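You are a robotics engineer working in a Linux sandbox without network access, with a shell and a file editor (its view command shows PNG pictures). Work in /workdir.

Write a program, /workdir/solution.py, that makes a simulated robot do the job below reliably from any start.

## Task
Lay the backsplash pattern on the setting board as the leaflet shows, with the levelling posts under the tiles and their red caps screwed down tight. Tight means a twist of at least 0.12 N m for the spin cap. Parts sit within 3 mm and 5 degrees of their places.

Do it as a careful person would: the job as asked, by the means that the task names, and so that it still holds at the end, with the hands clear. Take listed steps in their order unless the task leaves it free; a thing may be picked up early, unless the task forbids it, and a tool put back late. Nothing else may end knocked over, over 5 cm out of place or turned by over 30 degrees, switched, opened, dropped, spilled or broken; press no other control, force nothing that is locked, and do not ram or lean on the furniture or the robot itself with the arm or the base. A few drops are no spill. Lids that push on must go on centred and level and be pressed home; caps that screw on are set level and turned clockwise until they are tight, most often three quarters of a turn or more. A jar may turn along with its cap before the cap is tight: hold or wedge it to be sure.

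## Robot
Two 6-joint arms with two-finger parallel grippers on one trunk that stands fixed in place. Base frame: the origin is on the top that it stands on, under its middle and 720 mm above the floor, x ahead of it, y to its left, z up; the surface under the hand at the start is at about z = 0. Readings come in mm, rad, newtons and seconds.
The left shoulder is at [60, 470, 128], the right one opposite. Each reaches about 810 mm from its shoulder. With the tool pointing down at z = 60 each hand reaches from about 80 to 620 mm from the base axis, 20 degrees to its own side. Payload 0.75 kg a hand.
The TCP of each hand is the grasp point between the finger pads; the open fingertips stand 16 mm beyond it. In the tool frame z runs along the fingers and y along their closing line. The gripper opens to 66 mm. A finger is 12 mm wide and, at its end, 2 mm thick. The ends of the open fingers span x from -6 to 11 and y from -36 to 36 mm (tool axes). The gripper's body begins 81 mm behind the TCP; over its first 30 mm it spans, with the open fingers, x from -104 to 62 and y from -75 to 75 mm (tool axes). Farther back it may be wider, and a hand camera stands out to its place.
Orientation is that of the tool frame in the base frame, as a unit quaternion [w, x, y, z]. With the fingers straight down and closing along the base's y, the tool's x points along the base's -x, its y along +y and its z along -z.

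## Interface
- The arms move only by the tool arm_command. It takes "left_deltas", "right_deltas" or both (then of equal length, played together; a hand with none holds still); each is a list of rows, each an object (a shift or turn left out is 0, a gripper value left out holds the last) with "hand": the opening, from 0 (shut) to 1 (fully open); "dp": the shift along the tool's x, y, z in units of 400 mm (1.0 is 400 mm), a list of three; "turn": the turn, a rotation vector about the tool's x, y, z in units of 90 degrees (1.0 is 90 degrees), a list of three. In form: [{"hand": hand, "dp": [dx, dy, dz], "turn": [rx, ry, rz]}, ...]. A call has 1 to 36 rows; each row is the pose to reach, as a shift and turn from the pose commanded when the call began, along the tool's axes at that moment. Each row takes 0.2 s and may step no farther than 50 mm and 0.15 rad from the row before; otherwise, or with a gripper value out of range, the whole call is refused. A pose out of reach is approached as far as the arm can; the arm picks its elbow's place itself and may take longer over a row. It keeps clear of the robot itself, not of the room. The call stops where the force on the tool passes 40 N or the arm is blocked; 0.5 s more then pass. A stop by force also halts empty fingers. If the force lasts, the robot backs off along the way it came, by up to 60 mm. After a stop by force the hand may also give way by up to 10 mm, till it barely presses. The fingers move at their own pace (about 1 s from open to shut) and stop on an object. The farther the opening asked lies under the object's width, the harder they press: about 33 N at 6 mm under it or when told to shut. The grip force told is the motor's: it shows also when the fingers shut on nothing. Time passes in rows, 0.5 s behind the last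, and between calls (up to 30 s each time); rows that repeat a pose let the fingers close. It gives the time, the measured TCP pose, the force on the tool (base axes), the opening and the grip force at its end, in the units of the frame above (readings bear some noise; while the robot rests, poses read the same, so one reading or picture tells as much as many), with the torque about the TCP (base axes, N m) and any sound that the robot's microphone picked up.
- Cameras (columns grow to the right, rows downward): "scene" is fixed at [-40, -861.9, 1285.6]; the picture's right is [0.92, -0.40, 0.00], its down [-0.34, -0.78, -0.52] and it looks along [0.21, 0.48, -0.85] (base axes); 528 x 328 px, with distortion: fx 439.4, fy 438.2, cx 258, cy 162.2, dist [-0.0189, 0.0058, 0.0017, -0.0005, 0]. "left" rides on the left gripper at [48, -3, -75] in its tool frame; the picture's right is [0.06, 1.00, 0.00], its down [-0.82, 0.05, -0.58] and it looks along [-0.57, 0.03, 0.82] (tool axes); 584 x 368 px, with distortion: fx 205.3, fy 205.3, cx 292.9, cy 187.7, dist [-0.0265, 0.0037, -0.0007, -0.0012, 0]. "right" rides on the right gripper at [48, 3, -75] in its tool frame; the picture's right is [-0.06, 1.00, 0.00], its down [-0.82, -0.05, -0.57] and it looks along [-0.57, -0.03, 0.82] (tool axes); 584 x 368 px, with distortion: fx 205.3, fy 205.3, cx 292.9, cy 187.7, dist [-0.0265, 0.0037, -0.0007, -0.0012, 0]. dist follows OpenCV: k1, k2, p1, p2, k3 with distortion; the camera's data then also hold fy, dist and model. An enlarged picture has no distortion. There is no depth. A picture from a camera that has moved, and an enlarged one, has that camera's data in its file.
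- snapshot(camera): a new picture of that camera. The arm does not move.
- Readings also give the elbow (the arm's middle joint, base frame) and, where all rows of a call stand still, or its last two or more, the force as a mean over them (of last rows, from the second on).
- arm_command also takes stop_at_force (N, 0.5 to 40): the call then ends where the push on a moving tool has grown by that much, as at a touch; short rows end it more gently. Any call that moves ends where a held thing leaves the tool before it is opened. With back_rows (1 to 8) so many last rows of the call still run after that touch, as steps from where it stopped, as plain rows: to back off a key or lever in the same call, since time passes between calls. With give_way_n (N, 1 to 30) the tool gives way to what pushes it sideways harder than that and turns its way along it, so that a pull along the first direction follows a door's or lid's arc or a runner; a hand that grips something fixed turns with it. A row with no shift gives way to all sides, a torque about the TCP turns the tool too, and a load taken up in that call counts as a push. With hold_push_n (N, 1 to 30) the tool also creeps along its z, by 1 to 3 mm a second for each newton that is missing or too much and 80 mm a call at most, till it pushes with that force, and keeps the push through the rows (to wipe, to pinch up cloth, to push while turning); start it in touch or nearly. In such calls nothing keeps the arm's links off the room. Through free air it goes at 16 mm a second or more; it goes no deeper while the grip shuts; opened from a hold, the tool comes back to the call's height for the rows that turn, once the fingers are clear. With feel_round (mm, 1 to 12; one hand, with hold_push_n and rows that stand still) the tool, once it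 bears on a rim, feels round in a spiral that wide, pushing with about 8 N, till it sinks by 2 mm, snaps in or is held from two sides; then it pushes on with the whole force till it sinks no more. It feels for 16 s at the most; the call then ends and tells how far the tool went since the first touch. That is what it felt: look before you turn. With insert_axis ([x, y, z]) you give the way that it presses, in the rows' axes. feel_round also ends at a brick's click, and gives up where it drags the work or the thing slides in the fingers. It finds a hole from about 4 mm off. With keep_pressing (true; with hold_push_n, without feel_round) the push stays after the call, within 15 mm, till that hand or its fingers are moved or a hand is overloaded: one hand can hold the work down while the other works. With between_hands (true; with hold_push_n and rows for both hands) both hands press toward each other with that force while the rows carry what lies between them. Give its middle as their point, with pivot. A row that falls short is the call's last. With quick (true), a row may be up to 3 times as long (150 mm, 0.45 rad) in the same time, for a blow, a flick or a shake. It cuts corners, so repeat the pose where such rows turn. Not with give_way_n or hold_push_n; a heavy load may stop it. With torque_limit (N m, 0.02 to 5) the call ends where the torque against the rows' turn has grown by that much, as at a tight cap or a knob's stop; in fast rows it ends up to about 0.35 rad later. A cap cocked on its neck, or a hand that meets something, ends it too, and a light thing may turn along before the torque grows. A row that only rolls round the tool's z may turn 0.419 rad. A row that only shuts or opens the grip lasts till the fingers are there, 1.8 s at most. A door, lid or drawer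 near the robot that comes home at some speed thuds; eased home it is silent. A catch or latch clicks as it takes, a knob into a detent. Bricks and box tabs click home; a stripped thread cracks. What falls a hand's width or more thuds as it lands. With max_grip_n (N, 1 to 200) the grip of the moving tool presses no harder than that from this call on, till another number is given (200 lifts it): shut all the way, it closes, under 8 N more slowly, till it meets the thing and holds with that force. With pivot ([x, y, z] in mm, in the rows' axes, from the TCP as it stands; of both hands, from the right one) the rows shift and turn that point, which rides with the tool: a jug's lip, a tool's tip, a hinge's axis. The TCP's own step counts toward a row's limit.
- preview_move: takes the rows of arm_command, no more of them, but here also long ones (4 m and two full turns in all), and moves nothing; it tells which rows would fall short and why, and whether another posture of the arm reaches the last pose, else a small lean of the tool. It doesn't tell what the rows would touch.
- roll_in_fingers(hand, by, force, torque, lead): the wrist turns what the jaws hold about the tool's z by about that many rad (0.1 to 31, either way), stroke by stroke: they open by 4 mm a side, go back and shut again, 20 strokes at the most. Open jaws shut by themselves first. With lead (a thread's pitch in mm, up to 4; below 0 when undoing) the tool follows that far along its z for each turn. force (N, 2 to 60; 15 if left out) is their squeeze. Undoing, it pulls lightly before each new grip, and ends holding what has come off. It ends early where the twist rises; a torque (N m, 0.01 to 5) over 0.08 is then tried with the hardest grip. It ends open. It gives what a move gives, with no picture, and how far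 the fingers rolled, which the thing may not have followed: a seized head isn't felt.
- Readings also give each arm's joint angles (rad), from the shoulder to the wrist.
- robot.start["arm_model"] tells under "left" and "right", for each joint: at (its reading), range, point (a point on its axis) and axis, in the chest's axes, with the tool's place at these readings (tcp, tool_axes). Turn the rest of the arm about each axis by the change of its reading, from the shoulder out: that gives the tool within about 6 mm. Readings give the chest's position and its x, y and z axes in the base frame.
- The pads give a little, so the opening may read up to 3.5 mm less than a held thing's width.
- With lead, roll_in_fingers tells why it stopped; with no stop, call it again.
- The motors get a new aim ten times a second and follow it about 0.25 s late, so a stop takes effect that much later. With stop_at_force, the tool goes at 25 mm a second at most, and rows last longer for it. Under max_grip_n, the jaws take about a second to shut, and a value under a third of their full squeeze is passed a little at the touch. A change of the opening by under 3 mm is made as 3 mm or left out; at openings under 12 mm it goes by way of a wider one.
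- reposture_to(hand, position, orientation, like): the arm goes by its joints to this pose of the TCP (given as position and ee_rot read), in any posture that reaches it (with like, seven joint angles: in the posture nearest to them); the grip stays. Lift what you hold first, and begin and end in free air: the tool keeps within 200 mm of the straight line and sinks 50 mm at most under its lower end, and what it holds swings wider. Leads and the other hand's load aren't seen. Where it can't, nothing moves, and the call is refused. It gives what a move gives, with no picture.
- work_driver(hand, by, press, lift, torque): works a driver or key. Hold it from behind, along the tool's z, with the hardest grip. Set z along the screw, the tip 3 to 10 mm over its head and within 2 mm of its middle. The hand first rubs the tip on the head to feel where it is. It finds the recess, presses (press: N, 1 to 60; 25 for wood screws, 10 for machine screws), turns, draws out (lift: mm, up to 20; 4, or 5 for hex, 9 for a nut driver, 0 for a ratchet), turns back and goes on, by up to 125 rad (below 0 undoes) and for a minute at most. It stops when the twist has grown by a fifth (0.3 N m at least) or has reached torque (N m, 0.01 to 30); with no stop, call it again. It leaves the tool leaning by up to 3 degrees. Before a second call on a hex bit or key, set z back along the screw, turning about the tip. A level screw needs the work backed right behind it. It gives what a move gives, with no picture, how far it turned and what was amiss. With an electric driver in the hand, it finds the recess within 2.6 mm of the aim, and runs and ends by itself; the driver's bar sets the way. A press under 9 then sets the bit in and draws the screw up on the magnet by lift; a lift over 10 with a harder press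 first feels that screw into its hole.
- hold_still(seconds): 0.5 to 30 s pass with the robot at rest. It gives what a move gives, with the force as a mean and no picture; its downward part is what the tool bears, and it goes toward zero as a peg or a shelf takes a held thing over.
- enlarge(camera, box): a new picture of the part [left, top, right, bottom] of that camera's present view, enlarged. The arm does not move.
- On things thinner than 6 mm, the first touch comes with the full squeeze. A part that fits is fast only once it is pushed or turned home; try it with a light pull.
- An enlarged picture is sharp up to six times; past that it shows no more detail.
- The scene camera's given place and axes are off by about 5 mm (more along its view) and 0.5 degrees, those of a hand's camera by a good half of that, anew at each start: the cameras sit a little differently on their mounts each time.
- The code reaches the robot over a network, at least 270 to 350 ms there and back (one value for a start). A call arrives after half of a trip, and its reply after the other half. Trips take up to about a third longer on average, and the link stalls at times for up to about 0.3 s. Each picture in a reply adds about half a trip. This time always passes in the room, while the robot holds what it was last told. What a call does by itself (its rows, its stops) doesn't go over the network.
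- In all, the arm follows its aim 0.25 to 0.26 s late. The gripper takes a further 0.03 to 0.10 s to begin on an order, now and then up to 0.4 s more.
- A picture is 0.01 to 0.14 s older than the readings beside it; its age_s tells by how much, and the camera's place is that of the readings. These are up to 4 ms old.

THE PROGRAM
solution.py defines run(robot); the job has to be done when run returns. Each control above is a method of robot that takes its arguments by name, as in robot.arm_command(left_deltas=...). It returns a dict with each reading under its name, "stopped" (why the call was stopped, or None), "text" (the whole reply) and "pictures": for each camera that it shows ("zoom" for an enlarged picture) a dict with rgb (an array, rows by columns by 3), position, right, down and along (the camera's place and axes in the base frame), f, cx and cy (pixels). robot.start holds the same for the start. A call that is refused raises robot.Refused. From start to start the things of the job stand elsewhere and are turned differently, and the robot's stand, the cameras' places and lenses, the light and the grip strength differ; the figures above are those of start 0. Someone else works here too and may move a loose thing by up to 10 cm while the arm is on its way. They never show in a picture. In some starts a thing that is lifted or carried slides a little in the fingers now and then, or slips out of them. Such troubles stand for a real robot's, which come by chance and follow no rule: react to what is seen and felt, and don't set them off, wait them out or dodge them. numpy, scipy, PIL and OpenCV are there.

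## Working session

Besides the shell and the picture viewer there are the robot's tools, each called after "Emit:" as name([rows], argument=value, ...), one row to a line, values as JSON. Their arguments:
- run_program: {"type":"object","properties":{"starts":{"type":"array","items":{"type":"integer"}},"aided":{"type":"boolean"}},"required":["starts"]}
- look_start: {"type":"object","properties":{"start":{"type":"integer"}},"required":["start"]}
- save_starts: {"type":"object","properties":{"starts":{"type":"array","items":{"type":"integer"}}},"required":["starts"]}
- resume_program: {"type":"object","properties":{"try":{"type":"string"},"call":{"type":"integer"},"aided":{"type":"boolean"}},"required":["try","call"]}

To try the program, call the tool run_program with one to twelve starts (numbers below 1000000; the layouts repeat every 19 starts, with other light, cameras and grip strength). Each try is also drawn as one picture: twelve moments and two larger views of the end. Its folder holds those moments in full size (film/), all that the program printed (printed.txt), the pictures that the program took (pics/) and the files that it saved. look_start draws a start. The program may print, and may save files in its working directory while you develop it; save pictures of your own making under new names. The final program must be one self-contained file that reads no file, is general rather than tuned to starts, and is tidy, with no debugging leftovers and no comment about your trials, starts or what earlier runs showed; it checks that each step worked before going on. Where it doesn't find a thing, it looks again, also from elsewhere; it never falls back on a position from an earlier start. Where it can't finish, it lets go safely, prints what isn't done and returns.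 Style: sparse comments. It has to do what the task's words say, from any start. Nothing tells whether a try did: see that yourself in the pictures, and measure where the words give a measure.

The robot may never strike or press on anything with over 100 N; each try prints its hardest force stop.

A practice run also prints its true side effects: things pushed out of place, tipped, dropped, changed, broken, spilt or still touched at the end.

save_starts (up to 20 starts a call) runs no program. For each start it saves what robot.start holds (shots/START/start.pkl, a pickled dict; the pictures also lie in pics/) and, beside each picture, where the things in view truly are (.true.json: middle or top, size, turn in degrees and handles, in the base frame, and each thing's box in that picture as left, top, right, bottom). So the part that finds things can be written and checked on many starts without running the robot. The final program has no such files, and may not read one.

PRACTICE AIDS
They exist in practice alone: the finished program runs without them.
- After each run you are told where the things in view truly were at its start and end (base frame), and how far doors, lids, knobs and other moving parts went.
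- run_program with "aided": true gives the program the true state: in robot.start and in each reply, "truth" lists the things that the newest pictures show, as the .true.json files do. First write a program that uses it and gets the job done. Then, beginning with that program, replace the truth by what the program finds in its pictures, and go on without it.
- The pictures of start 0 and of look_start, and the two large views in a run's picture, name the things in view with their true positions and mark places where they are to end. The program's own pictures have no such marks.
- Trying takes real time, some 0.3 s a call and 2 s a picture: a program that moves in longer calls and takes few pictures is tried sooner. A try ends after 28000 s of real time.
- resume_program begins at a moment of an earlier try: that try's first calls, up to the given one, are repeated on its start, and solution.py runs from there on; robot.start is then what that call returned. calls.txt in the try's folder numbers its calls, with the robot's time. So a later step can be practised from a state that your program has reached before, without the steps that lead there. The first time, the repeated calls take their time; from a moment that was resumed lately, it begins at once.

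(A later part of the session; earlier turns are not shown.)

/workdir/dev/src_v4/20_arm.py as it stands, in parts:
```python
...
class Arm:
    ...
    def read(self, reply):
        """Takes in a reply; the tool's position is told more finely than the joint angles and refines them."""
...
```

```bash
cd /workdir && python3 dev/odd.py 016 2 13 17 18 21 31 36
```

```text
===== 2 layout 2
stock None 16 [('po', 441, 243, 0.88), ('po', 563, 226, 0.77
[0 call 75] 148 post [486 -89] right (0, 0.12) 0 14 7.0 8 0.4 to [302 -47] True
 post miss 5 [ 1. -0.24 0.18]
[4 call 266] 538 trim [506 151] left (-20, 0.0) 0 14 7.0 8 0.1 to [110  84] False
 in hand share 0.51 [0. 0. 0. 0. 0. 0.] 17.4
[9 call 452] 905 white [104 328] left (-42, 0.6) 0.12 5 2.0 0 26.8 to [134 -12] False
[10 call 509] 1022 green [ 186 -350] right (-8, -0.24) 0 14 7.0 8 5.4 to [ 328 -180] True
 pick miss [ 0.34 0.43 -5.91]
 gripped 62.0
[11 call 547] 1041 green [ 186 -350] right (0, 0.24) 0 14 7.0 8 5.2 to [ 328 -180] True
stock None 6 [('gr', 272, 374, 0.85), ('wh', 523, -425, 0.34
[14 call 723] 1467 cap [ 262 -589] right ((-2.7), 0.0) 0 14 7.0 8 0.0 to [302 -47] True
 inspect share 0.10 [4.08 0.54 0.01 0. 0. 0. ]
stock [ 262. -589.03] 3 [('ca', 487, 15, 0.85), ('ca', 269
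[14 call 723] 1485 cap [ 269 -605] right ((-2.7), 0.0) 0 14 7.0 8 0.0 to [302 -47] True
 gripped 23.1
[15 call 808] 1690 cap [ 118 -208] right ((-2.7), 0.0) 0 14 7.0 8 0.0 to [ 301 -206] True
 gripped 23.1
picks 26 end 16 call 879
===== 13 layout 13
[1 call 107] 221 post [ 446 -190] right (0, 0.0) 0 14 7.0 8 0.0 to [ 310 -102] True
 in hand share 0.79 [ 0.77 0.16 0.6 -0.1 -3.01 -0.03] 2.8
[2 call 139] 287 post [417 206] left (0, -0.12) 0 14 7.0 8 0.5 to [362 -48] True
 post miss 5 [ 0.85 -0.7 -0.84]
[3 call 169] 346 trim [493  81] left (-20, 0.0) 0 14 7.0 2 1.7 to [426  71] True
 pick miss [ 2.7 -1.1 4.28]
 tile down [ 0.17 0.16 -3.21 0.23 -0.02 0.12]
 tile down [-0.11 0.73 -3.02 0.31 0.08 -0.09]
 tile down [ 0.17 0.65 -3.52 0.08 0.05 0.52]
[7 call 299] 588 white [ 351 -362] right (-8, 0.0) 0 14 7.0 8 0.1 to [389 -74] True
 inspect share 0.03 [ 0.35 -1.03 0. 0. -0. 0.51]
stock [ 351.58 -362.77] 10 [('gr', 303, 538, 0.89), ('gr', 2
[8 call 348] 685 blue [ 215 -490] right (0, -0.36) 0 14 7.0 8 2.3 to [334 110] True
 in hand share 0.96 [-1.6 0.02 -7.02 -0.01 -0.23 -0.03] 47.0
[12 call 480] 948 green [303 538] left (-8, 0.0) 0 14 7.0 8 0.0 to [283 -22] True
 tile miss [1.49 1.46 0.28]
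[13 call 511] 1014 orange [345 356] left (0, 0.0) 0 14 7.0 8 0.0 to [134 -12] False
 in hand share 0.98 [ 0.04 0.15 -4.08 0.01 0.15 -0.06] 47.2
[16 call 700] 1508 cap [524 -37] right ((-2.7), 0.24) 0 14 7.0 8 2.2 to [ 422 -324] False
 gripped 23.2
[16 call 700] 1550 cap [ 421 -323] right ((-2.7), 0.0) 0 14 7.0 8 0.0 to [362 -48] True
 gripped 23.2
 cap down [ -0.55 -1.74 -10.3 -0.52 0.45 0.47]
picks 20 end 16 call 700
===== 17 layout 17
[12 call 474] 980 green [154 328] left (-22, 0.24) 0 14 7.0 8 2.9 to [ 275 -129] True
 tile miss [-0.88 1.22 -2.75]
 tile down [-0.4 1.72 -3.33 0.57 0.34 0.31]
[16 call 696] 1532 cap [225  88] left ((-2.7), 0.0) 0 14 7.0 8 0.0 to [110  72] False
 gripped 23.7
[16 call 696] 1574 cap [110  72] right ((-2.7), 0.0) 0 14 7.0 8 0.0 to [ 354 -157] True
 gripped 22.9
picks 21 end 16 call 696
===== 18 layout 18
[2 call 141] 289 post [469  12] left (0, 0.24) 0 14 7.0 2 3.3 to [354 -48] True
 post miss 5 [1.34 0.85 0.24]
 post down [ 0.63 1.09 -2.41 0.46 0.05 -0.16]
 post miss 5 [ 1.7 1. -1.93]
 post down [ 1.35 1.72 -3.4 -0.09 -0.21 0.15]
 post miss 5 [-1.73 1.32 -3.95]
 post down [-3.06 3.6 -8.43 1.26 0.76 -0.07]
 search 9 2 share 0.79 [ 3.52 2.95 5.12 7.26 -15.52 -0.77] z 24.1
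 sits False
[5 call 305] 602 green [225 284] left (-8, 0.0) 0 14 7.0 8 0.1 to [379  84] True
 tile miss [ 1.46 -1.16 0.25]
[6 call 333] 661 orange [369 307] left (0, 0.0) 0 14 7.0 8 0.0 to [380   5] True
 tile miss [ 1.23 -1.13 3.21]
[8 call 400] 792 blue [ 639 -266] right (0, -0.36) 0 14 7.0 8 2.6 to [326 110] True
 in hand share 0.97 [ 0.12 0.12 -3.34 -0.02 -0.4 -0.05] 47.3
 search 9 2 share 0.70 [ 0.04 0.02 0.41 -0.12 0.61 -0.2 ] z 22.4
[9 call 439] 868 white [206 193] left (-8, 0.0) 0 14 7.0 8 0.1 to [326  30] True
 tile miss [ 0.33 -1.41 -0.16]
[12 call 545] 1076 green [222 436] left (-8, 0.0) 0 14 7.0 8 1.3 to [274 -22] True
 in hand share 0.69 [-0.84 -0.02 -4.55 -0.01 5.63 0.04] 47.6
[14 call 629] 1256 cap [418 184] left ((-2.7), 0.0) 0 14 7.0 8 0.0 to [300  57] True
 pick miss [-1.89 2.08 -2.18]
[15 call 701] 1448 cap [ 365 -362] right ((-2.7), 0.0) 0 14 7.0 8 0.0 to [ 301 -101] True
 gripped 23.4
[16 call 771] 1643 cap [ 436 -230] right ((-2.7), 0.0) 0 14 7.0 8 0.0 to [354 -48] True
 cap down [-1.17 -0.22 -8.84 -0.34 0.41 -0.12]
picks 19 end 16 call 771
===== 21 layout 2
[0 call 75] 147 post [487 -90] right (0, 0.12) 0 14 7.0 8 0.4 to [302 -47] True
 in hand share 0.82 [ 1. -0.11 -4.46 -0.04 0.5 -0. ] 2.6
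[3 call 218] 451 trim [ 315 -379] right (-20, 0.0) 0 14 7.0 8 0.2 to [419 -34] True
 in hand share 0.82 [ 1.11 -0.27 -5.7 0.05 -0.57 -0.18] 17.0
 tile down [-2.07 -1.25 -3.07 -0.41 0.52 0.2 ]
[4 call 257] 522 trim [505 152] left (-20, 0.0) 0 14 7.0 8 0.1 to [110  84] False
 in hand share 0.71 [ 0.34 0.16 -3.6 -0.03 0.06 -0.06] 17.0
[6 call 341] 695 orange [246 139] right (0, 0.36) 0 14 7.0 8 2.6 to [ 381 -100] True
 SLIP [353.2 -8.11 65.28] [-105.86 144.88 -22.79] ['stopped in row 9 (right hand): the held thing left the tool; the commanded pose is now the measured one']
 search 55 3 share 0.84 [47.54 3.16 -9.03 -0.79 33.34 3.72] z 13.0
[6 call 341] 741 orange [338  59] left (0, -0.12) 0 14 7.0 8 0.6 to [134  12] False
 in hand share 0.98 [ 0.98 0.09 -5.35 0.02 -0.38 -0.06] 47.0
[6 call 341] 798 orange [134  12] right (0, 0.0) 0 14 7.0 8 0.0 to [ 381 -100] True
 search 9 2 share 0.71 [-0.26 0.52 -0.03 0.04 -0.52 0.03] z 22.0
[9 call 477] 978 white [ 522 -426] right (-8, 0.0) 0 14 7.0 8 0.1 to [328 -73] True
 tile miss [-0.28 1.42 1.08]
[11 call 538] 1094 white [103 330] left (-42, 0.6) 0.12 9 4.0 0 30.3 to [134 -12] False
[11 call 538] 1106 white [102 328] left (-42, 0.6) 0.12 9 4.0 0 27.0 to [134 -12] False
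 in hand share 0.65 [-0.21 -0.1 -0.18 -0.02 0.26 -0.02] 47.7
[11 call 538] 1148 white [134 -12] right (-8, 0.0) 0 14 7.0 8 0.0 to [275 -20] True
 SLIP [252.96 -17.32 70.35] [-115.97 5.25 -24.28] ['stopped in row 6 (right hand): the held thing left the tool; the commanded pose is now the measured one']
 search 55 3 share 0.86 [ 1.99 23.77 0.24 0.06 -0.13 4.93] z 0.2
stock None 6 [('gr', 271, 374, 0.84), ('wh', 204, -13, 0.91)
[11 call 538] 1277 white [204 -13] left (-42, 0.12) 0.12 5 2.0 -2 31.6 to [170   0] False
 pick miss [-0.57 1.16 -9.22]
 gripped 52.9
stock None 6 [('gr', 271, 374, 0.92), ('wh', 204, -12, 0.89)
[11 call 538] 1377 white [204 -12] left (-42, 0.12) 0.12 5 2.0 -2 31.6 to [170   0] False
[14 call 828] 1692 cap [ 268 -605] right ((-2.7), 0.0) 0 14 7.0 8 0.0 to [302 -47] True
 gripped 22.9
[15 call 895] 1880 cap [ 119 -207] right ((-2.7), 0.0) 0 14 7.0 8 0.0 to [ 301 -206] True
 gripped 22.9
picks 30 end 16 call 970
===== 31 layout 12
[1 call 109] 218 post [321 -84] right (0, 0.0) 0 14 7.0 8 0.1 to [300  -3] True
 post miss 5 [-0.76 -0.5 1.54]
 post down [-1.23 -0.42 -2.18 -0.33 0.41 -0.15]
[2 call 154] 296 post [523 103] left (0, 0.0) 0.15 19 7.0 8 7.6 to [182  84] False
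 inspect share 0.94 [ 0. 2.29 0.07 0.01 -0. 3.32]
[3 call 207] 394 trim [457 350] left (-20, 0.0) 0 14 7.0 8 0.0 to [416 170] True
 tile miss [-1.91 0.94 -0.17]
 sits False
[3 call 207] 447 trim [417 169] left (-20, 0.0) 0 14 7.0 8 0.1 to [416 170] True
 tile down [-1.01 0.55 -3.12 0.11 0.21 -0.09]
[5 call 299] 563 green [173 299] left (-8, 0.0) 0 14 7.0 8 0.1 to [378 183] True
 tile miss [-1.43 0.28 -1.31]
[6 call 329] 622 orange [142 148] left (0, 0.0) 0 14 7.0 8 0.0 to [378 103] True
 inspect share 0.00 [-0.72 -1.21 0. 0. -0. -0.87]
stock [142.63 148.14] 11 [('gr', 242, 429, 0.87), ('gr', 508
[8 call 400] 759 blue [ 247 -297] right (0, 0.0) 0 14 7.0 8 0.0 to [134   0] False
 in hand share 0.98 [ 0.08 -0.01 -5.58 -0. 0.76 0.02] 47.0
[12 call 588] 1132 green [242 429] left (-8, 0.12) 0 14 7.0 8 4.8 to [272  76] True
 pick miss [-0.22 -0.39 -2.12]
[14 call 655] 1260 cap [504 174] left ((-2.7), 0.0) 0 14 7.0 8 0.0 to [298 155] True
 pick miss [ 1.06 -0.59 4.41]
 gripped 23.4
[15 call 727] 1434 cap [ 409 -142] right ((-2.7), 0.0) 0 14 7.0 8 0.0 to [300  -3] True
 pick miss [-1.42 -2.33 -0.16]
 gripped 23.8
[16 call 803] 1622 cap [484  14] left ((-2.7), 0.24) 0 14 7.0 8 2.2 to [446 324] False
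 gripped 23.2
[16 call 803] 1678 cap [446 322] left ((-2.7), 0.0) 0 14 7.0 8 0.0 to [352  50] True
 gripped 23.2
picks 24 end 16 call 803
===== 36 layout 17
[5 call 273] 537 green [ 174 -311] right (-8, 0.0) 0 14 7.0 8 0.0 to [382 -24] True
 pick miss [-0.69 -0.56 -2.1 ]
 tile miss [1.75 1.46 2.63]
 search 9 2 share 0.71 [-0.06 0.63 -0.12 -0.21 -0.15 -0.03] z 21.9
[8 call 375] 721 blue [ 388 -310] right (0, 0.0) 0 14 7.0 8 0.0 to [330   2] True
 tile down [-0.61 -1.51 -2.59 -0.49 0.34 -0.01]
[11 call 490] 956 white [582 208] left (-8, -0.12) 0 14 7.0 8 1.5 to [276 -23] True
 tile miss [ 0.12 -1.59 2.55]
[14 call 622] 1209 cap [ 514 -488] right ((-2.7), 0.0) 0 14 7.0 8 0.0 to [302 -50] True
 cap down [-1.78 -0.56 -9.56 -0.12 0.25 -0.14]
[16 call 762] 1594 cap [226  88] left ((-2.7), 0.0) 0 14 7.0 8 0.0 to [110  72] False
 gripped 23.8
[16 call 762] 1635 cap [108  71] right ((-2.7), 0.0) 0 14 7.0 8 0.0 to [ 354 -157] True
 gripped 23.5
picks 21 end 16 call 762
```

```bash
cd /workdir && cat dev/show_note.py dev/trace.py; grep -n "" runs/016_start11/out.txt | sed -n '/1531 cap/,/Traceback/p' | cut -c1-200; python3 dev/show_note.py 016 11 | tail -12
```

```text
exec(open('/workdir/dev/lib.py').read())
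# show_note.py run start what:kind[:filter] ... -> sheet of the views behind the notes
run,s=sys.argv[1:3]; log,arms,B,notes,views=job_log(run,int(s)); ims=[];lab=[]
if len(sys.argv)==3:
    print(' '.join(f'{i}:{k[0]}{r[0][:2]}' for i,k,r,v in notes if k!='state')); sys.exit()
for i,k,r,v in notes:
    if str(i) in sys.argv[3:]:
        shape=KINDS[r[0]]; vs=[w for w in views if w.index<i][-(r[6] if k=='search' else 1):]
        for w in vs:
            w.holding=k=='hand'; ims.append(draw(w,shape,r[1],k=1)); lab.append(f'{i} {k} {r[2]:.2f}')
        tr=[t for t in (v.truth or []) if kind_of(t['name'])==r[0]]
        t=min(tr,key=lambda t:np.linalg.norm(np.array(t['centre'][:2])-r[1][:2,3])) if tr else None
        print(i,k,r[0],'est',apply(r[1],[0,0,shape.size[2]/2]),'yaw %.1f tilt %.1f'%(np.degrees(yaw_of(r[1])),np.degrees(tilt_of(r[1]))),'truth',t and {q:t[q] for q in t if q not in('name','box','size','boxes')})
sheet(ims,2,labels=lab)
exec(open('/workdir/dev/lib.py').read())
run,s,a,b=sys.argv[1],int(sys.argv[2]),int(sys.argv[3]),int(sys.argv[4])
log,arms,B,notes,views=job_log(run,s)
for i,(n,k,r) in enumerate(log):
    if n!='arm_command':
        if a<=i<=b: print(i,n,k if n=='note' else '')
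        continue
    name='left' if 'left_deltas' in k else 'right'; arm=arms[name]; q=arm.q.copy(); arm.read(r)
    if a<=i<=b:
        rows=k[name+'_deltas']; T=arm.tool
        print(i,name[0],len(rows),'h%.0f'%r[name+'_opening'],T[:3,3].round(1),'dq',((arm.q-q)*1e3).round().astype(int),'dp',(np.array(rows[-1]['dp'])*400).round(1),'F',np.round(r[name+'_contact_force']).astype(int),(r['stopped'] or '')[:30])
230:1531 cap [ 408 -330] right (np.float64(-2.7), 0.0) 0 play 14 7.0 8 cost 0.0 to [ 299 -109] True
231:  inspect share 0.83 [ 0.35  0.7  -0.11  0.   -0.01 -0.  ]
232:  pick miss [-1.01 -1.65 -0.37]
233:  gripped 24.9
234:  in hand share 0.85 [ 0.14  0.16 -0.56 -0.02 -0.42 -0.  ] 24.9
235:  in hand share 0.85 [ 0.04  0.08 -0.23  0.    0.06 -0.  ] 24.9
236:  in hand share 0.86 [-0.01 -0.02 -0.09  0.02  0.13  0.  ] 24.9
237:  cap down [-1.27 -1.23 -9.49 -0.38  0.1   0.41]
238:  search 9 2 share 0.20 [ 3.33  4.57 -0.26 -0.04  0.07 -0.  ] z 33.7
239:  search 55 3 share 0.19 [ 22.28   4.75 -21.21  -0.23  -0.4    0.  ] z 34.0
240:  search 90 3 share 0.20 [ 23.54   7.62 -21.37  -0.24  -0.53   0.  ] z 33.8
241:stock None 1 [('ca', 522, -263, 0.82)]
242:Traceback (most recent call last):
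78:ipo 86:hpo 89:hpo 92:hpo 112:spo 117:ipo 124:hpo 127:hpo 130:hpo 153:spo 198:ipo 208:hpo 211:hpo 214:hpo 232:hpo 257:spo 261:itr 278:itr 285:htr 289:htr 292:htr 312:str 315:itr 329:htr 332:htr 335:htr 354:str 359:itr 370:htr 373:htr 376:htr 389:str 394:igr 403:hgr 407:hgr 410:hgr 421:sgr 425:ior 434:hor 437:hor 440:hor 454:sor 460:iwh 470:hwh 473:hwh 479:hwh 498:swh 502:ibl 511:hbl 514:hbl 517:hbl 527:ibl 535:hbl 540:hbl 543:hbl 556:sbl 560:iwh 568:hwh 572:hwh 576:hwh 587:swh 593:igr 600:hgr 604:hgr 609:hgr 623:sgr 628:iwh 635:hwh 641:hwh 644:hwh 654:iwh 663:hwh 666:hwh 671:hwh 686:swh 691:igr 698:hgr 703:hgr 706:hgr 720:sgr 727:ior 740:hor 745:hor 749:hor 760:sor 765:ica 775:hca 778:hca 781:hca 791:sca 848:sca 853:ica 860:hca 863:hca 866:hca 880:sca 888:sca 896:sca
```

```bash
cd /workdir && python3 dev/trace.py 016 11 850 882; python3 dev/show_note.py 016 11 866 880 888
```

```text
850 l 25 h66 [259.1 559.7 239.8] dq [-1453  -939   689    13   256   841] dp [ 183.9 -479.8 -101.4] F [8 2 4] 
851 r 14 h40 [ 404.8 -334.4   74.5] dq [ 796  631 -109  -32 -498  705] dp [-215.6  167.3  163.2] F [-9 -5  0] 
852 enlarge 
853 note inspect
854 r 6 h40 [ 409.7 -329.    51.8] dq [  5  44  22   7 -85   4] dp [-1.7  4.1 26.3] F [-1  0  5] 
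855 r 8 h40 [ 409.6 -328.4   32.4] dq [  0  32  28   2 -65   5] dp [ 1.6 -0.2 19.7] F [2 2 5] 
856 r 1 h25 [ 409.2 -328.6   31.7] dq [ 1  0  3 -2 -3  2] dp [0. 0. 0.] F [5 1 6] 
857 r 6 h25 [ 407.5 -329.3   40.3] dq [ -1 -19  -6   2  29   0] dp [ -4.3  -0.4 -20.5] F [ 1  1 -8] 
858 r 6 h25 [ 408.2 -328.6   79.4] dq [  3 -63 -58  -2 117   1] dp [ -1.9  -0.5 -39.4] F [ 0  0 -8] 
859 enlarge 
860 note hand
861 r 14 h25 [ 303.4 -110.8  113.3] dq [ 587  144 -328   -8  194  206] dp [  6.6 245.5 -29.2] F [ -8 -12  -3] 
862 enlarge 
863 note hand
864 r 5 h25 [ 301.4 -106.9  100.7] dq [  6  18  17   6 -36  -3] dp [ 2.5  3.6 18. ] F [2 3 5] 
865 enlarge 
866 note hand
867 r 5 h25 [ 301.7 -109.5   88.2] dq [ -6   4  38   5 -46  -4] dp [ 1.6 -3.4  9.1] F [3 4 3] 
868 r 2 h25 [ 299.  -110.6   88.4] dq [ 7  0 -1 -7 14  2] dp [-1.9  2.7 -7.8] F [-4 -6 -5] 
869 r 2 h25 [ 299.8 -110.5   89.4] dq [-5 -1 -3  7  2  0] dp [-1.1 -2.  -1.4] F [-3 -5 -6] 
870 r 2 h25 [ 300.6 -109.2   91.1] dq [ 0  0 -6  0  1  7] dp [-2.4  0.8 -1.8] F [-2 -4 -3] 
871 r 9 h25 [ 302.2 -107.7   76. ] dq [ -1  17  27   0 -55   0] dp [ 4.6 -1.2 27.7] F [ 1  2 11] 
872 r 1 h37 [ 303.1 -108.    74.5] dq [ 1  1  3 -7 -7  0] dp [0. 0. 0.] F [1 1 5] 
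873 r 6 h37 [ 302.2 -109.7   80.2] dq [ 0 -7 -9  0 26  0] dp [ -3.4  -0.  -21.3] F [-1 -1 -8] 
874 r 7 h37 [ 303.  -108.4  122.4] dq [  1 -42 -84   0 119   0] dp [ -1.9  -0.1 -42.3] F [ 1  0 -8] 
875 r 1 h66 [ 303.2 -108.2  123.3] dq [ 0 -2 -1  0 -1  0] dp [0. 0. 0.] F [ 2  3 -6] 
876 enlarge 
877 r 23 h66 [ 301.5 -108.4  110.5] dq [   0    4   38    5  -47 2487] dp [ 5.4  1.3 25.8] F [-2 -2  2] 
878 r 5 h66 [ 300.5 -109.7  108.8] dq [  0   2   2   0   5 309] dp [-1.2 -1.9  2.8] F [1 1 4] 
879 enlarge 
880 note search
881 r 4 h66 [ 299.  -109.9  137.9] dq [  3 -21 -69   0  98   4] dp [  1.4   0.2 -44.1] F [ 0  0 -6] 
882 enlarge 
866 hand cap est [ 300.41 -107.57   83.12] yaw 44.7 tilt 0.2 truth {'centre': [302.0, -104.0, 83.0], 'yaw': 40.0, 'tilt': 1, 'foot_top_z': [68.0, 99.0]}
880 search cap est [ 299.13 -103.99   48.74] yaw 44.0 tilt 0.1 truth {'centre': [310.0, -86.0, 49.0], 'yaw': -38.0, 'tilt': 102, 'foot_top_z': [21.0, 76.0]}
888 search cap est [312.5  -90.74  48.97] yaw 44.0 tilt 0.5 truth {'centre': [310.0, -86.0, 49.0], 'yaw': -38.0, 'tilt': 102, 'foot_top_z': [21.0, 76.0]}
```

View /tmp/m.png

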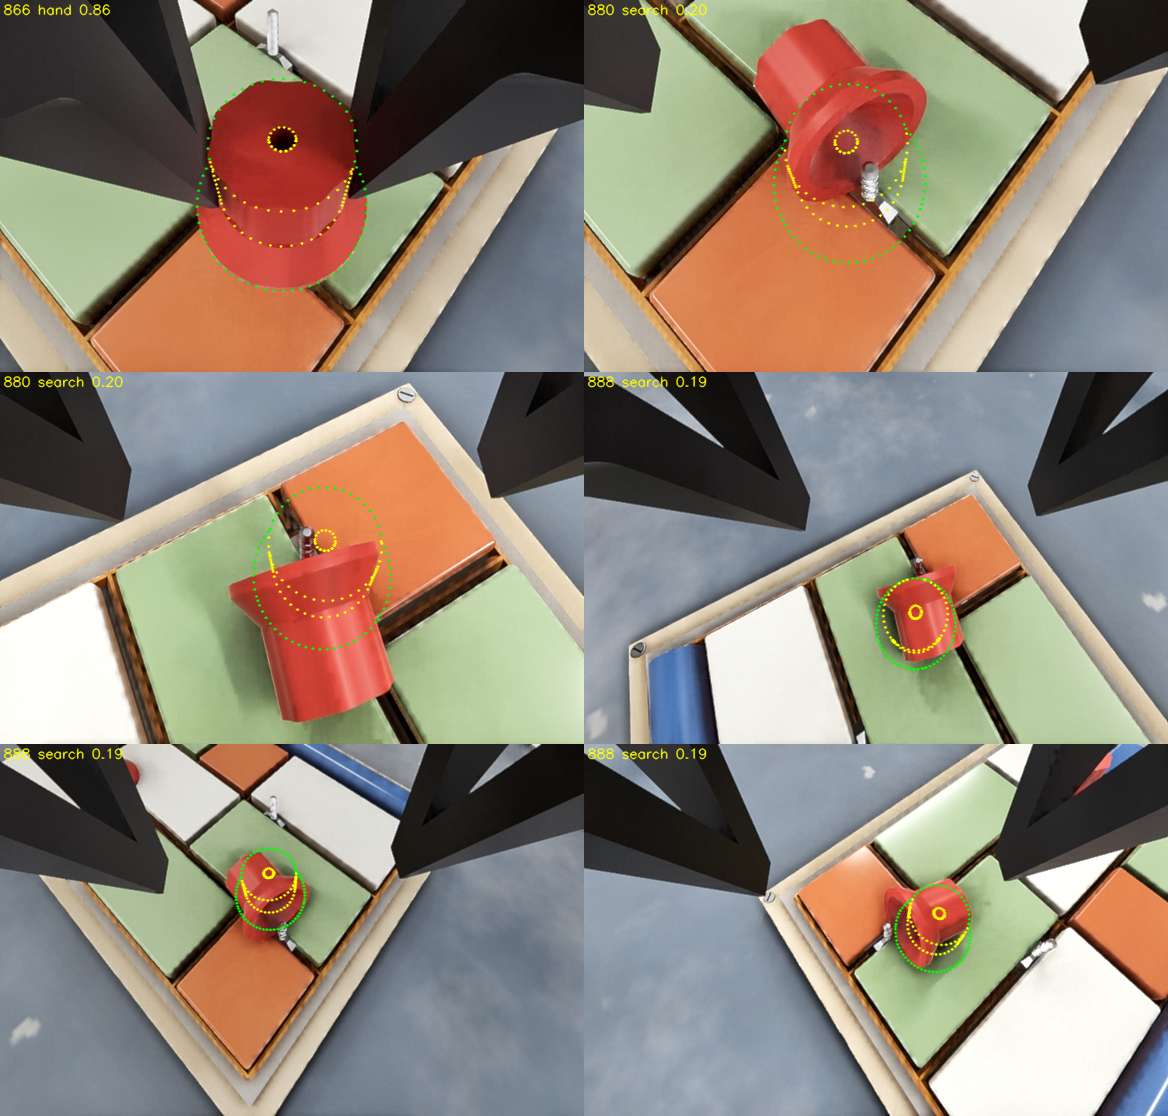

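```bash
cd /workdir && python3 - <<'E'
import re,glob,numpy as np
def nums(s): return [float(x) for x in re.findall(r'-?\d+\.?\d*',s)]
rows=[]
for f in sorted(glob.glob('runs/01[346]_start*/out.txt')):
    L=open(f).read().split('\n'); head=None
    for i,l in enumerate(L):
        if re.match(r'\d+ cap',l): head=l
        if l.strip().startswith('cap down'):
            nx=L[i+1].strip()
            v=nums(l); s=nums(nx) if nx.startswith('search') else None
            arm='r' if 'right' in head else 'l'
            to=nums(head.split(' to ')[1]); sh=np.array([60,-470 if arm=='r' else 470]); rad=(to[:2]-sh)/np.linalg.norm(to[:2]-sh)
            rows.append((v[2],f[5:-8],arm,-np.dot(v[:2],rad),-np.cross(np.r_[rad,0],np.r_[v[:2],0])[2],s and s[3:6]))
for r in sorted(rows): print('%.1f %s %s radial %.1f tang %.1f'%r[:5],r[5])
E
```

```text
-10.3 016_start13 r radial 1.7 tang 0.6 [0.42, 0.35, 4.89]
-9.6 014_start4 r radial 1.4 tang -0.2 [-0.17, 0.03, 4.86]
-9.6 016_start36 r radial 1.4 tang -1.3 [0.08, -0.23, 4.41]
-9.5 016_start11 r radial 1.7 tang -0.4 [3.33, 4.57, -0.26]
-9.4 016_start12 r radial 1.2 tang -0.5 [-0.3, 0.37, 5.03]
-9.0 016_start37 r radial 1.9 tang -0.5 [0.01, -0.29, 4.69]
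-8.8 016_start18 r radial 0.8 tang -0.8 [0.49, -0.3, 4.88]
-8.7 013_start3 r radial 2.2 tang 1.3 [0.07, 0.49, 5.51]
-8.5 014_start13 r radial 0.8 tang 0.3 [-0.07, -0.16, 5.01]
-8.4 014_start6 r radial -0.2 tang 0.1 [-0.33, 0.81, 4.29]
-8.4 014_start15 r radial 1.0 tang -0.3 [-0.32, 0.18, 4.87]
-8.1 013_start3 r radial 5.0 tang -0.1 [0.34, -0.07, 5.01]
-7.5 016_start31 l radial 0.7 tang -0.1 [0.28, -0.31, 5.31]
-6.9 014_start8 l radial 0.7 tang 0.7 [0.47, 0.4, 4.53]
-6.8 016_start2 r radial 0.5 tang 0.2 [0.5, 0.26, 4.76]
-6.6 014_start9 l radial -0.8 tang -0.9 [-0.29, -0.58, 4.69]
-6.2 014_start6 r radial 0.1 tang 0.1 [-0.14, 0.1, 4.62]
-6.0 016_start2 r radial 0.2 tang -0.0 [0.41, -0.24, 4.72]
-5.7 014_start15 r radial 1.0 tang -0.1 [0.26, -0.31, 4.85]
-5.7 014_start7 r radial 0.6 tang 0.7 [-0.14, -0.14, 4.8]
-5.6 016_start21 r radial -0.1 tang -0.7 [-0.18, -0.23, 4.3]
-5.5 016_start13 r radial 0.2 tang 0.4 [0.05, 0.44, 4.92]
-5.4 016_start31 r radial 0.3 tang 1.8 [-0.01, 0.61, 5.53]
-5.4 014_start7 r radial -0.4 tang 0.2 [-0.48, 0.16, 4.94]
-5.3 016_start13 l radial 1.1 tang -0.3 [0.93, -0.76, 5.84]
-5.3 014_start8 r radial -0.4 tang 0.5 [0.28, -0.02, 4.88]
-5.2 013_start14 l radial 0.2 tang 0.4 [0.96, 0.52, 5.47]
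-5.2 014_start9 r radial -0.0 tang 0.6 [0.06, 0.32, 4.76]
-5.2 013_start0 r radial 0.7 tang 0.1 [0.54, 0.26, 5.16]
-5.1 014_start13 r radial 0.6 tang -0.0 [0.24, 0.05, 5.6]
-5.1 014_start4 r radial 0.2 tang 0.1 [0.89, 0.09, 5.59]
-5.1 016_start36 r radial 0.6 tang 0.0 [0.43, 0.22, 4.72]
-5.1 014_start7 r radial 1.0 tang 0.3 [0.47, -0.19, 4.8]
-5.0 014_start6 l radial -1.3 tang -0.2 [-0.02, -0.36, 4.79]
-5.0 014_start9 l radial 1.2 tang 0.1 [0.26, 0.11, 4.66]
-5.0 016_start17 r radial -0.1 tang 0.6 [0.23, 0.43, 4.69]
-5.0 014_start8 r radial -0.5 tang 0.3 [-0.33, 0.17, 4.85]
-4.9 014_start10 l radial -0.3 tang 0.2 [0.09, 0.02, 4.77]
-4.9 014_start13 l radial 0.2 tang 0.0 [0.03, -0.32, 4.82]
-4.9 013_start0 r radial 0.9 tang -0.0 [0.67, -0.17, 5.23]
-4.9 013_start3 r radial 1.1 tang -0.3 [0.29, -0.36, 4.84]
-4.8 016_start17 r radial -0.1 tang 0.0 [-0.33, -0.17, 4.57]
-4.8 014_start11 r radial 0.5 tang 0.1 [0.59, -0.09, 4.39]
-4.8 016_start31 l radial -0.1 tang -0.3 [-0.42, -0.19, 3.54]
-4.8 016_start37 r radial -0.3 tang 0.3 [-0.65, 0.45, 4.6]
-4.8 014_start10 r radial -0.1 tang -0.4 [-0.03, -0.43, 4.78]
-4.8 016_start12 l radial 0.3 tang -0.2 [-0.14, -0.02, 4.77]
-4.8 014_start4 r radial 0.4 tang -0.6 [0.18, -0.41, 4.91]
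-4.8 014_start11 r radial 0.1 tang 0.3 [-0.48, 0.09, 4.86]
-4.7 016_start18 l radial 1.2 tang -0.1 [0.41, -0.06, 4.55]
-4.7 013_start0 r radial 0.7 tang -0.5 [0.46, -0.45, 6.0]
-4.7 016_start21 r radial 1.4 tang -0.6 [0.42, -0.3, 4.51]
-4.7 013_start1 l radial 0.8 tang -0.1 [0.3, -0.26, 5.55]
-4.6 014_start10 l radial 0.2 tang -0.3 [0.31, -0.63, 5.48]
-4.6 013_start1 r radial 0.6 tang -0.5 [0.19, -0.46, 4.75]
-4.6 013_start14 r radial 0.1 tang 0.3 [-0.16, 0.23, 4.81]
-4.6 014_start5 r radial 0.4 tang 0.3 [0.54, 0.13, 4.54]
-4.5 016_start11 l radial -0.0 tang 0.3 [0.22, 0.41, 3.5]
-4.5 016_start37 l radial 0.9 tang -0.8 [0.42, -0.29, 3.6]
-4.5 014_start11 l radial -0.1 tang 0.2 [-0.21, 0.45, 4.24]
-4.5 014_start5 r radial 0.1 tang 0.2 [-0.45, 0.02, 4.35]
-4.5 013_start14 r radial 2.2 tang 1.0 [0.71, 0.13, 5.03]
-4.4 016_start17 r radial 0.0 tang 0.2 [-0.46, 0.4, 4.74]
-4.4 014_start15 l radial 1.5 tang 0.0 [0.73, 0.48, 4.75]
-4.3 016_start2 r radial -0.1 tang -0.6 [-0.05, -0.5, 4.78]
-4.3 016_start36 r radial 0.4 tang 0.6 [-0.18, 0.09, 3.8]
-4.2 016_start18 r radial 0.0 tang -0.3 [-0.06, 0.13, 5.58]
-4.2 016_start21 r radial -0.6 tang 0.1 [-0.49, -0.03, 4.79]
-4.1 014_start5 r radial 0.2 tang -0.5 [0.28, -0.55, 4.21]
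-4.1 013_start1 r radial 1.1 tang -0.0 [0.45, -0.36, 4.8]
```

```bash
cd /workdir && grep -n "" runs/016_start37/out.txt | sed -n '/349 trim/,/CHECKPOINT 5/p' | cut -c1-200; python3 dev/show_note.py 016 37 | cut -c1-400
```

```text
44:349 trim [583 309] left (-20, 0.0) 0 play 14 7.0 8 cost 0.8 to [417  71] True
45:  inspect share 0.82 [ 0.94 -1.2  -0.02 -0.   -0.    0.19]
46:  pick miss [-1.35 -0.03 -0.43]
47:  gripped 17.3
48:  in hand share 0.73 [ 0.53  0.13 -3.79 -0.03 -2.58  0.01] 17.3
49:  in hand share 0.69 [ 1.42  0.12 -0.31 -0.03  0.69 -0.07] 17.3
50:  in hand share 0.71 [ 0.63 -0.06 -3.45  0.01 -3.11 -0.03] 17.3
51:  tile miss [-1.31  1.01 -0.51]
52:  tile down [-2.36  2.44  0.81  0.51  0.48  0.04]
53:  search 9 2 share 0.57 [ 0.47  1.14  1.06 -0.2  -0.6  -0.4 ] z 23.1
54:  sits True
55:CHECKPOINT 4 call 210
56:413 trim [ 268 -342] right (-20, 0.0) 0 play 14 7.0 8 cost 0.0 to [418 -60] True
57:  inspect share 1.00 [-0.   -0.42 -0.05 -0.    0.01  0.19]
58:  pick miss [ 0.32  0.25 -0.14]
59:  gripped 17.3
60:  in hand share 0.89 [ 0.9   0.08 -0.5  -0.02  0.31 -0.04] 17.3
61:  in hand share 0.85 [ 0.13 -0.2  -0.13  0.04 -0.5  -0.16] 17.3
62:  in hand share 0.71 [-0.03  0.04  0.17 -0.   -0.14 -0.12] 17.3
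63:  tile miss [-0.01  0.36  0.79]
64:  tile down [-0.22 -0.14  0.03 -0.07  0.22  0.11]
65:  search 9 2 share 0.89 [-0.75  0.41  0.55  0.31 -0.76 -0.31] z 22.6
66:  sits True
67:CHECKPOINT 5 call 236
78:ipo 85:hpo 88:hpo 91:hpo 108:spo 113:ipo 122:hpo 125:hpo 128:hpo 148:spo 154:ipo 166:hpo 169:hpo 172:hpo 193:spo 199:itr 206:htr 211:htr 214:htr 234:str 239:itr 246:htr 249:htr 252:htr 266:str 271:igr 280:hgr 283:hgr 286:hgr 304:sgr 308:ior 318:hor 322:hor 325:hor 344:sor 350:iwh 357:hwh 360:hwh 364:hwh 379:swh 385:ibl 393:hbl 398:hbl 401:hbl 419:sbl 425:iwh 433:hwh 437:hwh 442:hwh 460:swh 465:
```

```bash
cd /workdir && python3 dev/trace.py 016 37 196 235; python3 dev/show_note.py 016 37 206 211 214 234
```

```text
196 l 16 h32 [593.3 319.3 126. ] dq [-783  -18   28   28   -9  510] dp [ -74.4 -418.3  -33.7] F [25 -6  2] 
197 l 5 h32 [599.4 314.5  72.6] dq [  13   18  145  -21 -171    2] dp [ 4.1 -0.1 74.2] F [ 2 -1  5] 
198 enlarge 
199 note inspect
200 l 6 h32 [600.2 316.3  40.7] dq [ -2  17  74  -5 -90   7] dp [ 4.8 -4.7 31.3] F [-8  2  2] 
201 l 9 h32 [602.4 315.7  20.4] dq [  0  30  11   0 -39   5] dp [ 0.3  0.4 20.6] F [3 0 5] 
202 l 1 h17 [602.  315.5  19.6] dq [-2  0  2  8 -1 -5] dp [0. 0. 0.] F [-12   3   4] 
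203 l 6 h17 [600.  316.3  22.3] dq [ 0 -3 -3 -1 17  0] dp [  1.2   3.9 -24.9] F [ 7 -2 -8] 
204 l 7 h17 [602.7 315.7  65.7] dq [   0   -8 -131    0  136    1] dp [ -0.3   4.  -45.2] F [ 7 -2 -7] 
205 enlarge 
206 note hand
207 l 6 h17 [590.7 320.5 135.2] dq [ -3 -81 -80   0 148  -5] dp [-10.5  -4.3 -64.2] F [ 0  1 -6] 
208 l 15 h17 [418.   90.1 126.2] dq [ 554 -144  292  -44 -107 1705] dp [-262.9  127.3   21.6] F [ 18 -19   1] 
209 l 5 h17 [416.   89.4  94.3] dq [   1   -1  108    7 -113   11] dp [ 1.3  0.8 43.4] F [-4  3 -1] 
210 enlarge 
211 note hand
212 l 7 h17 [417.   89.1  68.1] dq [  -7    4   80   16 -105  -16] dp [ 2.1  1.9 30.7] F [ 3 -2  3] 
213 enlarge 
214 note hand
215 l 2 h17 [412.9  87.2  64.3] dq [ 16  11  -7 -21  13  23] dp [-4.9 -3.5  1.9] F [-12  12  -2] 
216 l 2 h17 [416.   89.5  60.8] dq [  0  18 -20 -20  18   5] dp [3.1 3.6 4.6] F [-12  13  -2] 
217 l 2 h17 [417.5  89.7  61.7] dq [  0  11 -22  -5  21   0] dp [ 0.4  1.4 -1.9] F [-12  13  -2] 
218 l 4 h17 [417.6  89.7  60. ] dq [ 0  4 -2  0  0  0] dp [1.  0.2 2. ] F [-2  2  1] 
219 l 2 h17 [417.6  89.7  59.9] dq [0 0 0 0 0 0] dp [ 0.4 -1.  -2.4] F [ 3 -3  0] 
220 l 2 h17 [417.6  89.9  59.8] dq [0 0 0 0 0 0] dp [ 0.1 -0.4 -1.1] F [ 2 -3  0] 
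221 l 5 h17 [416.2  89.1  55.7] dq [ -1   1  12  10 -15  -3] dp [-0.2 -0.8 10.5] F [ 0 -2  4] 
222 l 2 h17 [416.1  91.2  55.4] dq [-1  3 -3 -5 12  0] dp [ 1.7  1.  -3.7] F [-12  11  -3] 
223 l 2 h17 [417.9  89.9  56.5] dq [ 0  1 -5 -2 -5  0] dp [-2.7  2.  -1.6] F [-4  4  0] 
224 l 2 h17 [417.8  89.6  56.5] dq [ 0  0  1  2 -1  5] dp [-0.5 -0.8  0.7] F [-9 10 -1] 
225 l 2 h17 [418.1  89.1  56.2] dq [ 0  1 -1  0 -2  0] dp [ 0.8 -0.3  0.3] F [-1  0  1] 
226 l 6 h17 [419.2  87.7  49.9] dq [  0   6   9   0 -23  -2] dp [-0.5  0.1 10.9] F [ 4 -5  5] 
227 l 1 h20 [419.1  87.9  49.5] dq [0 0 1 0 0 0] dp [0. 0. 0.] F [-2  2  1] 
228 l 6 h20 [419.1  88.7  57.1] dq [ -2  -1 -24   3  34  -2] dp [ -1.6   1.2 -24.5] F [ 0  0 -5] 
229 l 6 h20 [418.8  89.   94.6] dq [  0 -26 -79   0 104  -7] dp [  0.5  -1.  -40.4] F [ 3 -3 -7] 
230 l 1 h65 [420.3  89.3  98.6] dq [ 0 -4 -5 -7  3 -1] dp [0. 0. 0.] F [ 0  0 -6] 
231 enlarge 
232 l 25 h65 [416.7  72.3  90.4] dq [   5   -3   30   58  -85 2445] dp [-16.8  -3.6   9. ] F [ 2 -1 -4] 
233 enlarge 
234 note search
235 note state
206 hand trim est [586.22 308.06  52.45] yaw -155.4 tilt 2.9 truth {'centre': [591.0, 301.0, 56.0], 'yaw': -156.0, 'tilt': 0, 'foot_top_z': [46.0, 66.0]}
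211 hand trim est [416.53  70.44  79.71] yaw -89.2 tilt 0.9 truth {'centre': [418.0, 66.0, 83.0], 'yaw': -90.0, 'tilt': 3, 'foot_top_z': [70.0, 96.0]}
214 hand trim est [417.33  69.6   50.55] yaw -89.8 tilt 3.7 truth {'centre': [419.0, 66.0, 57.0], 'yaw': -90.0, 'tilt': 1, 'foot_top_z': [45.0, 69.0]}
234 search trim est [418.41  71.48  33.06] yaw -89.8 tilt 0.6 truth {'centre': [421.0, 66.0, 34.0], 'yaw': -90.0, 'tilt': 15, 'foot_top_z': [22.0, 46.0]}
```

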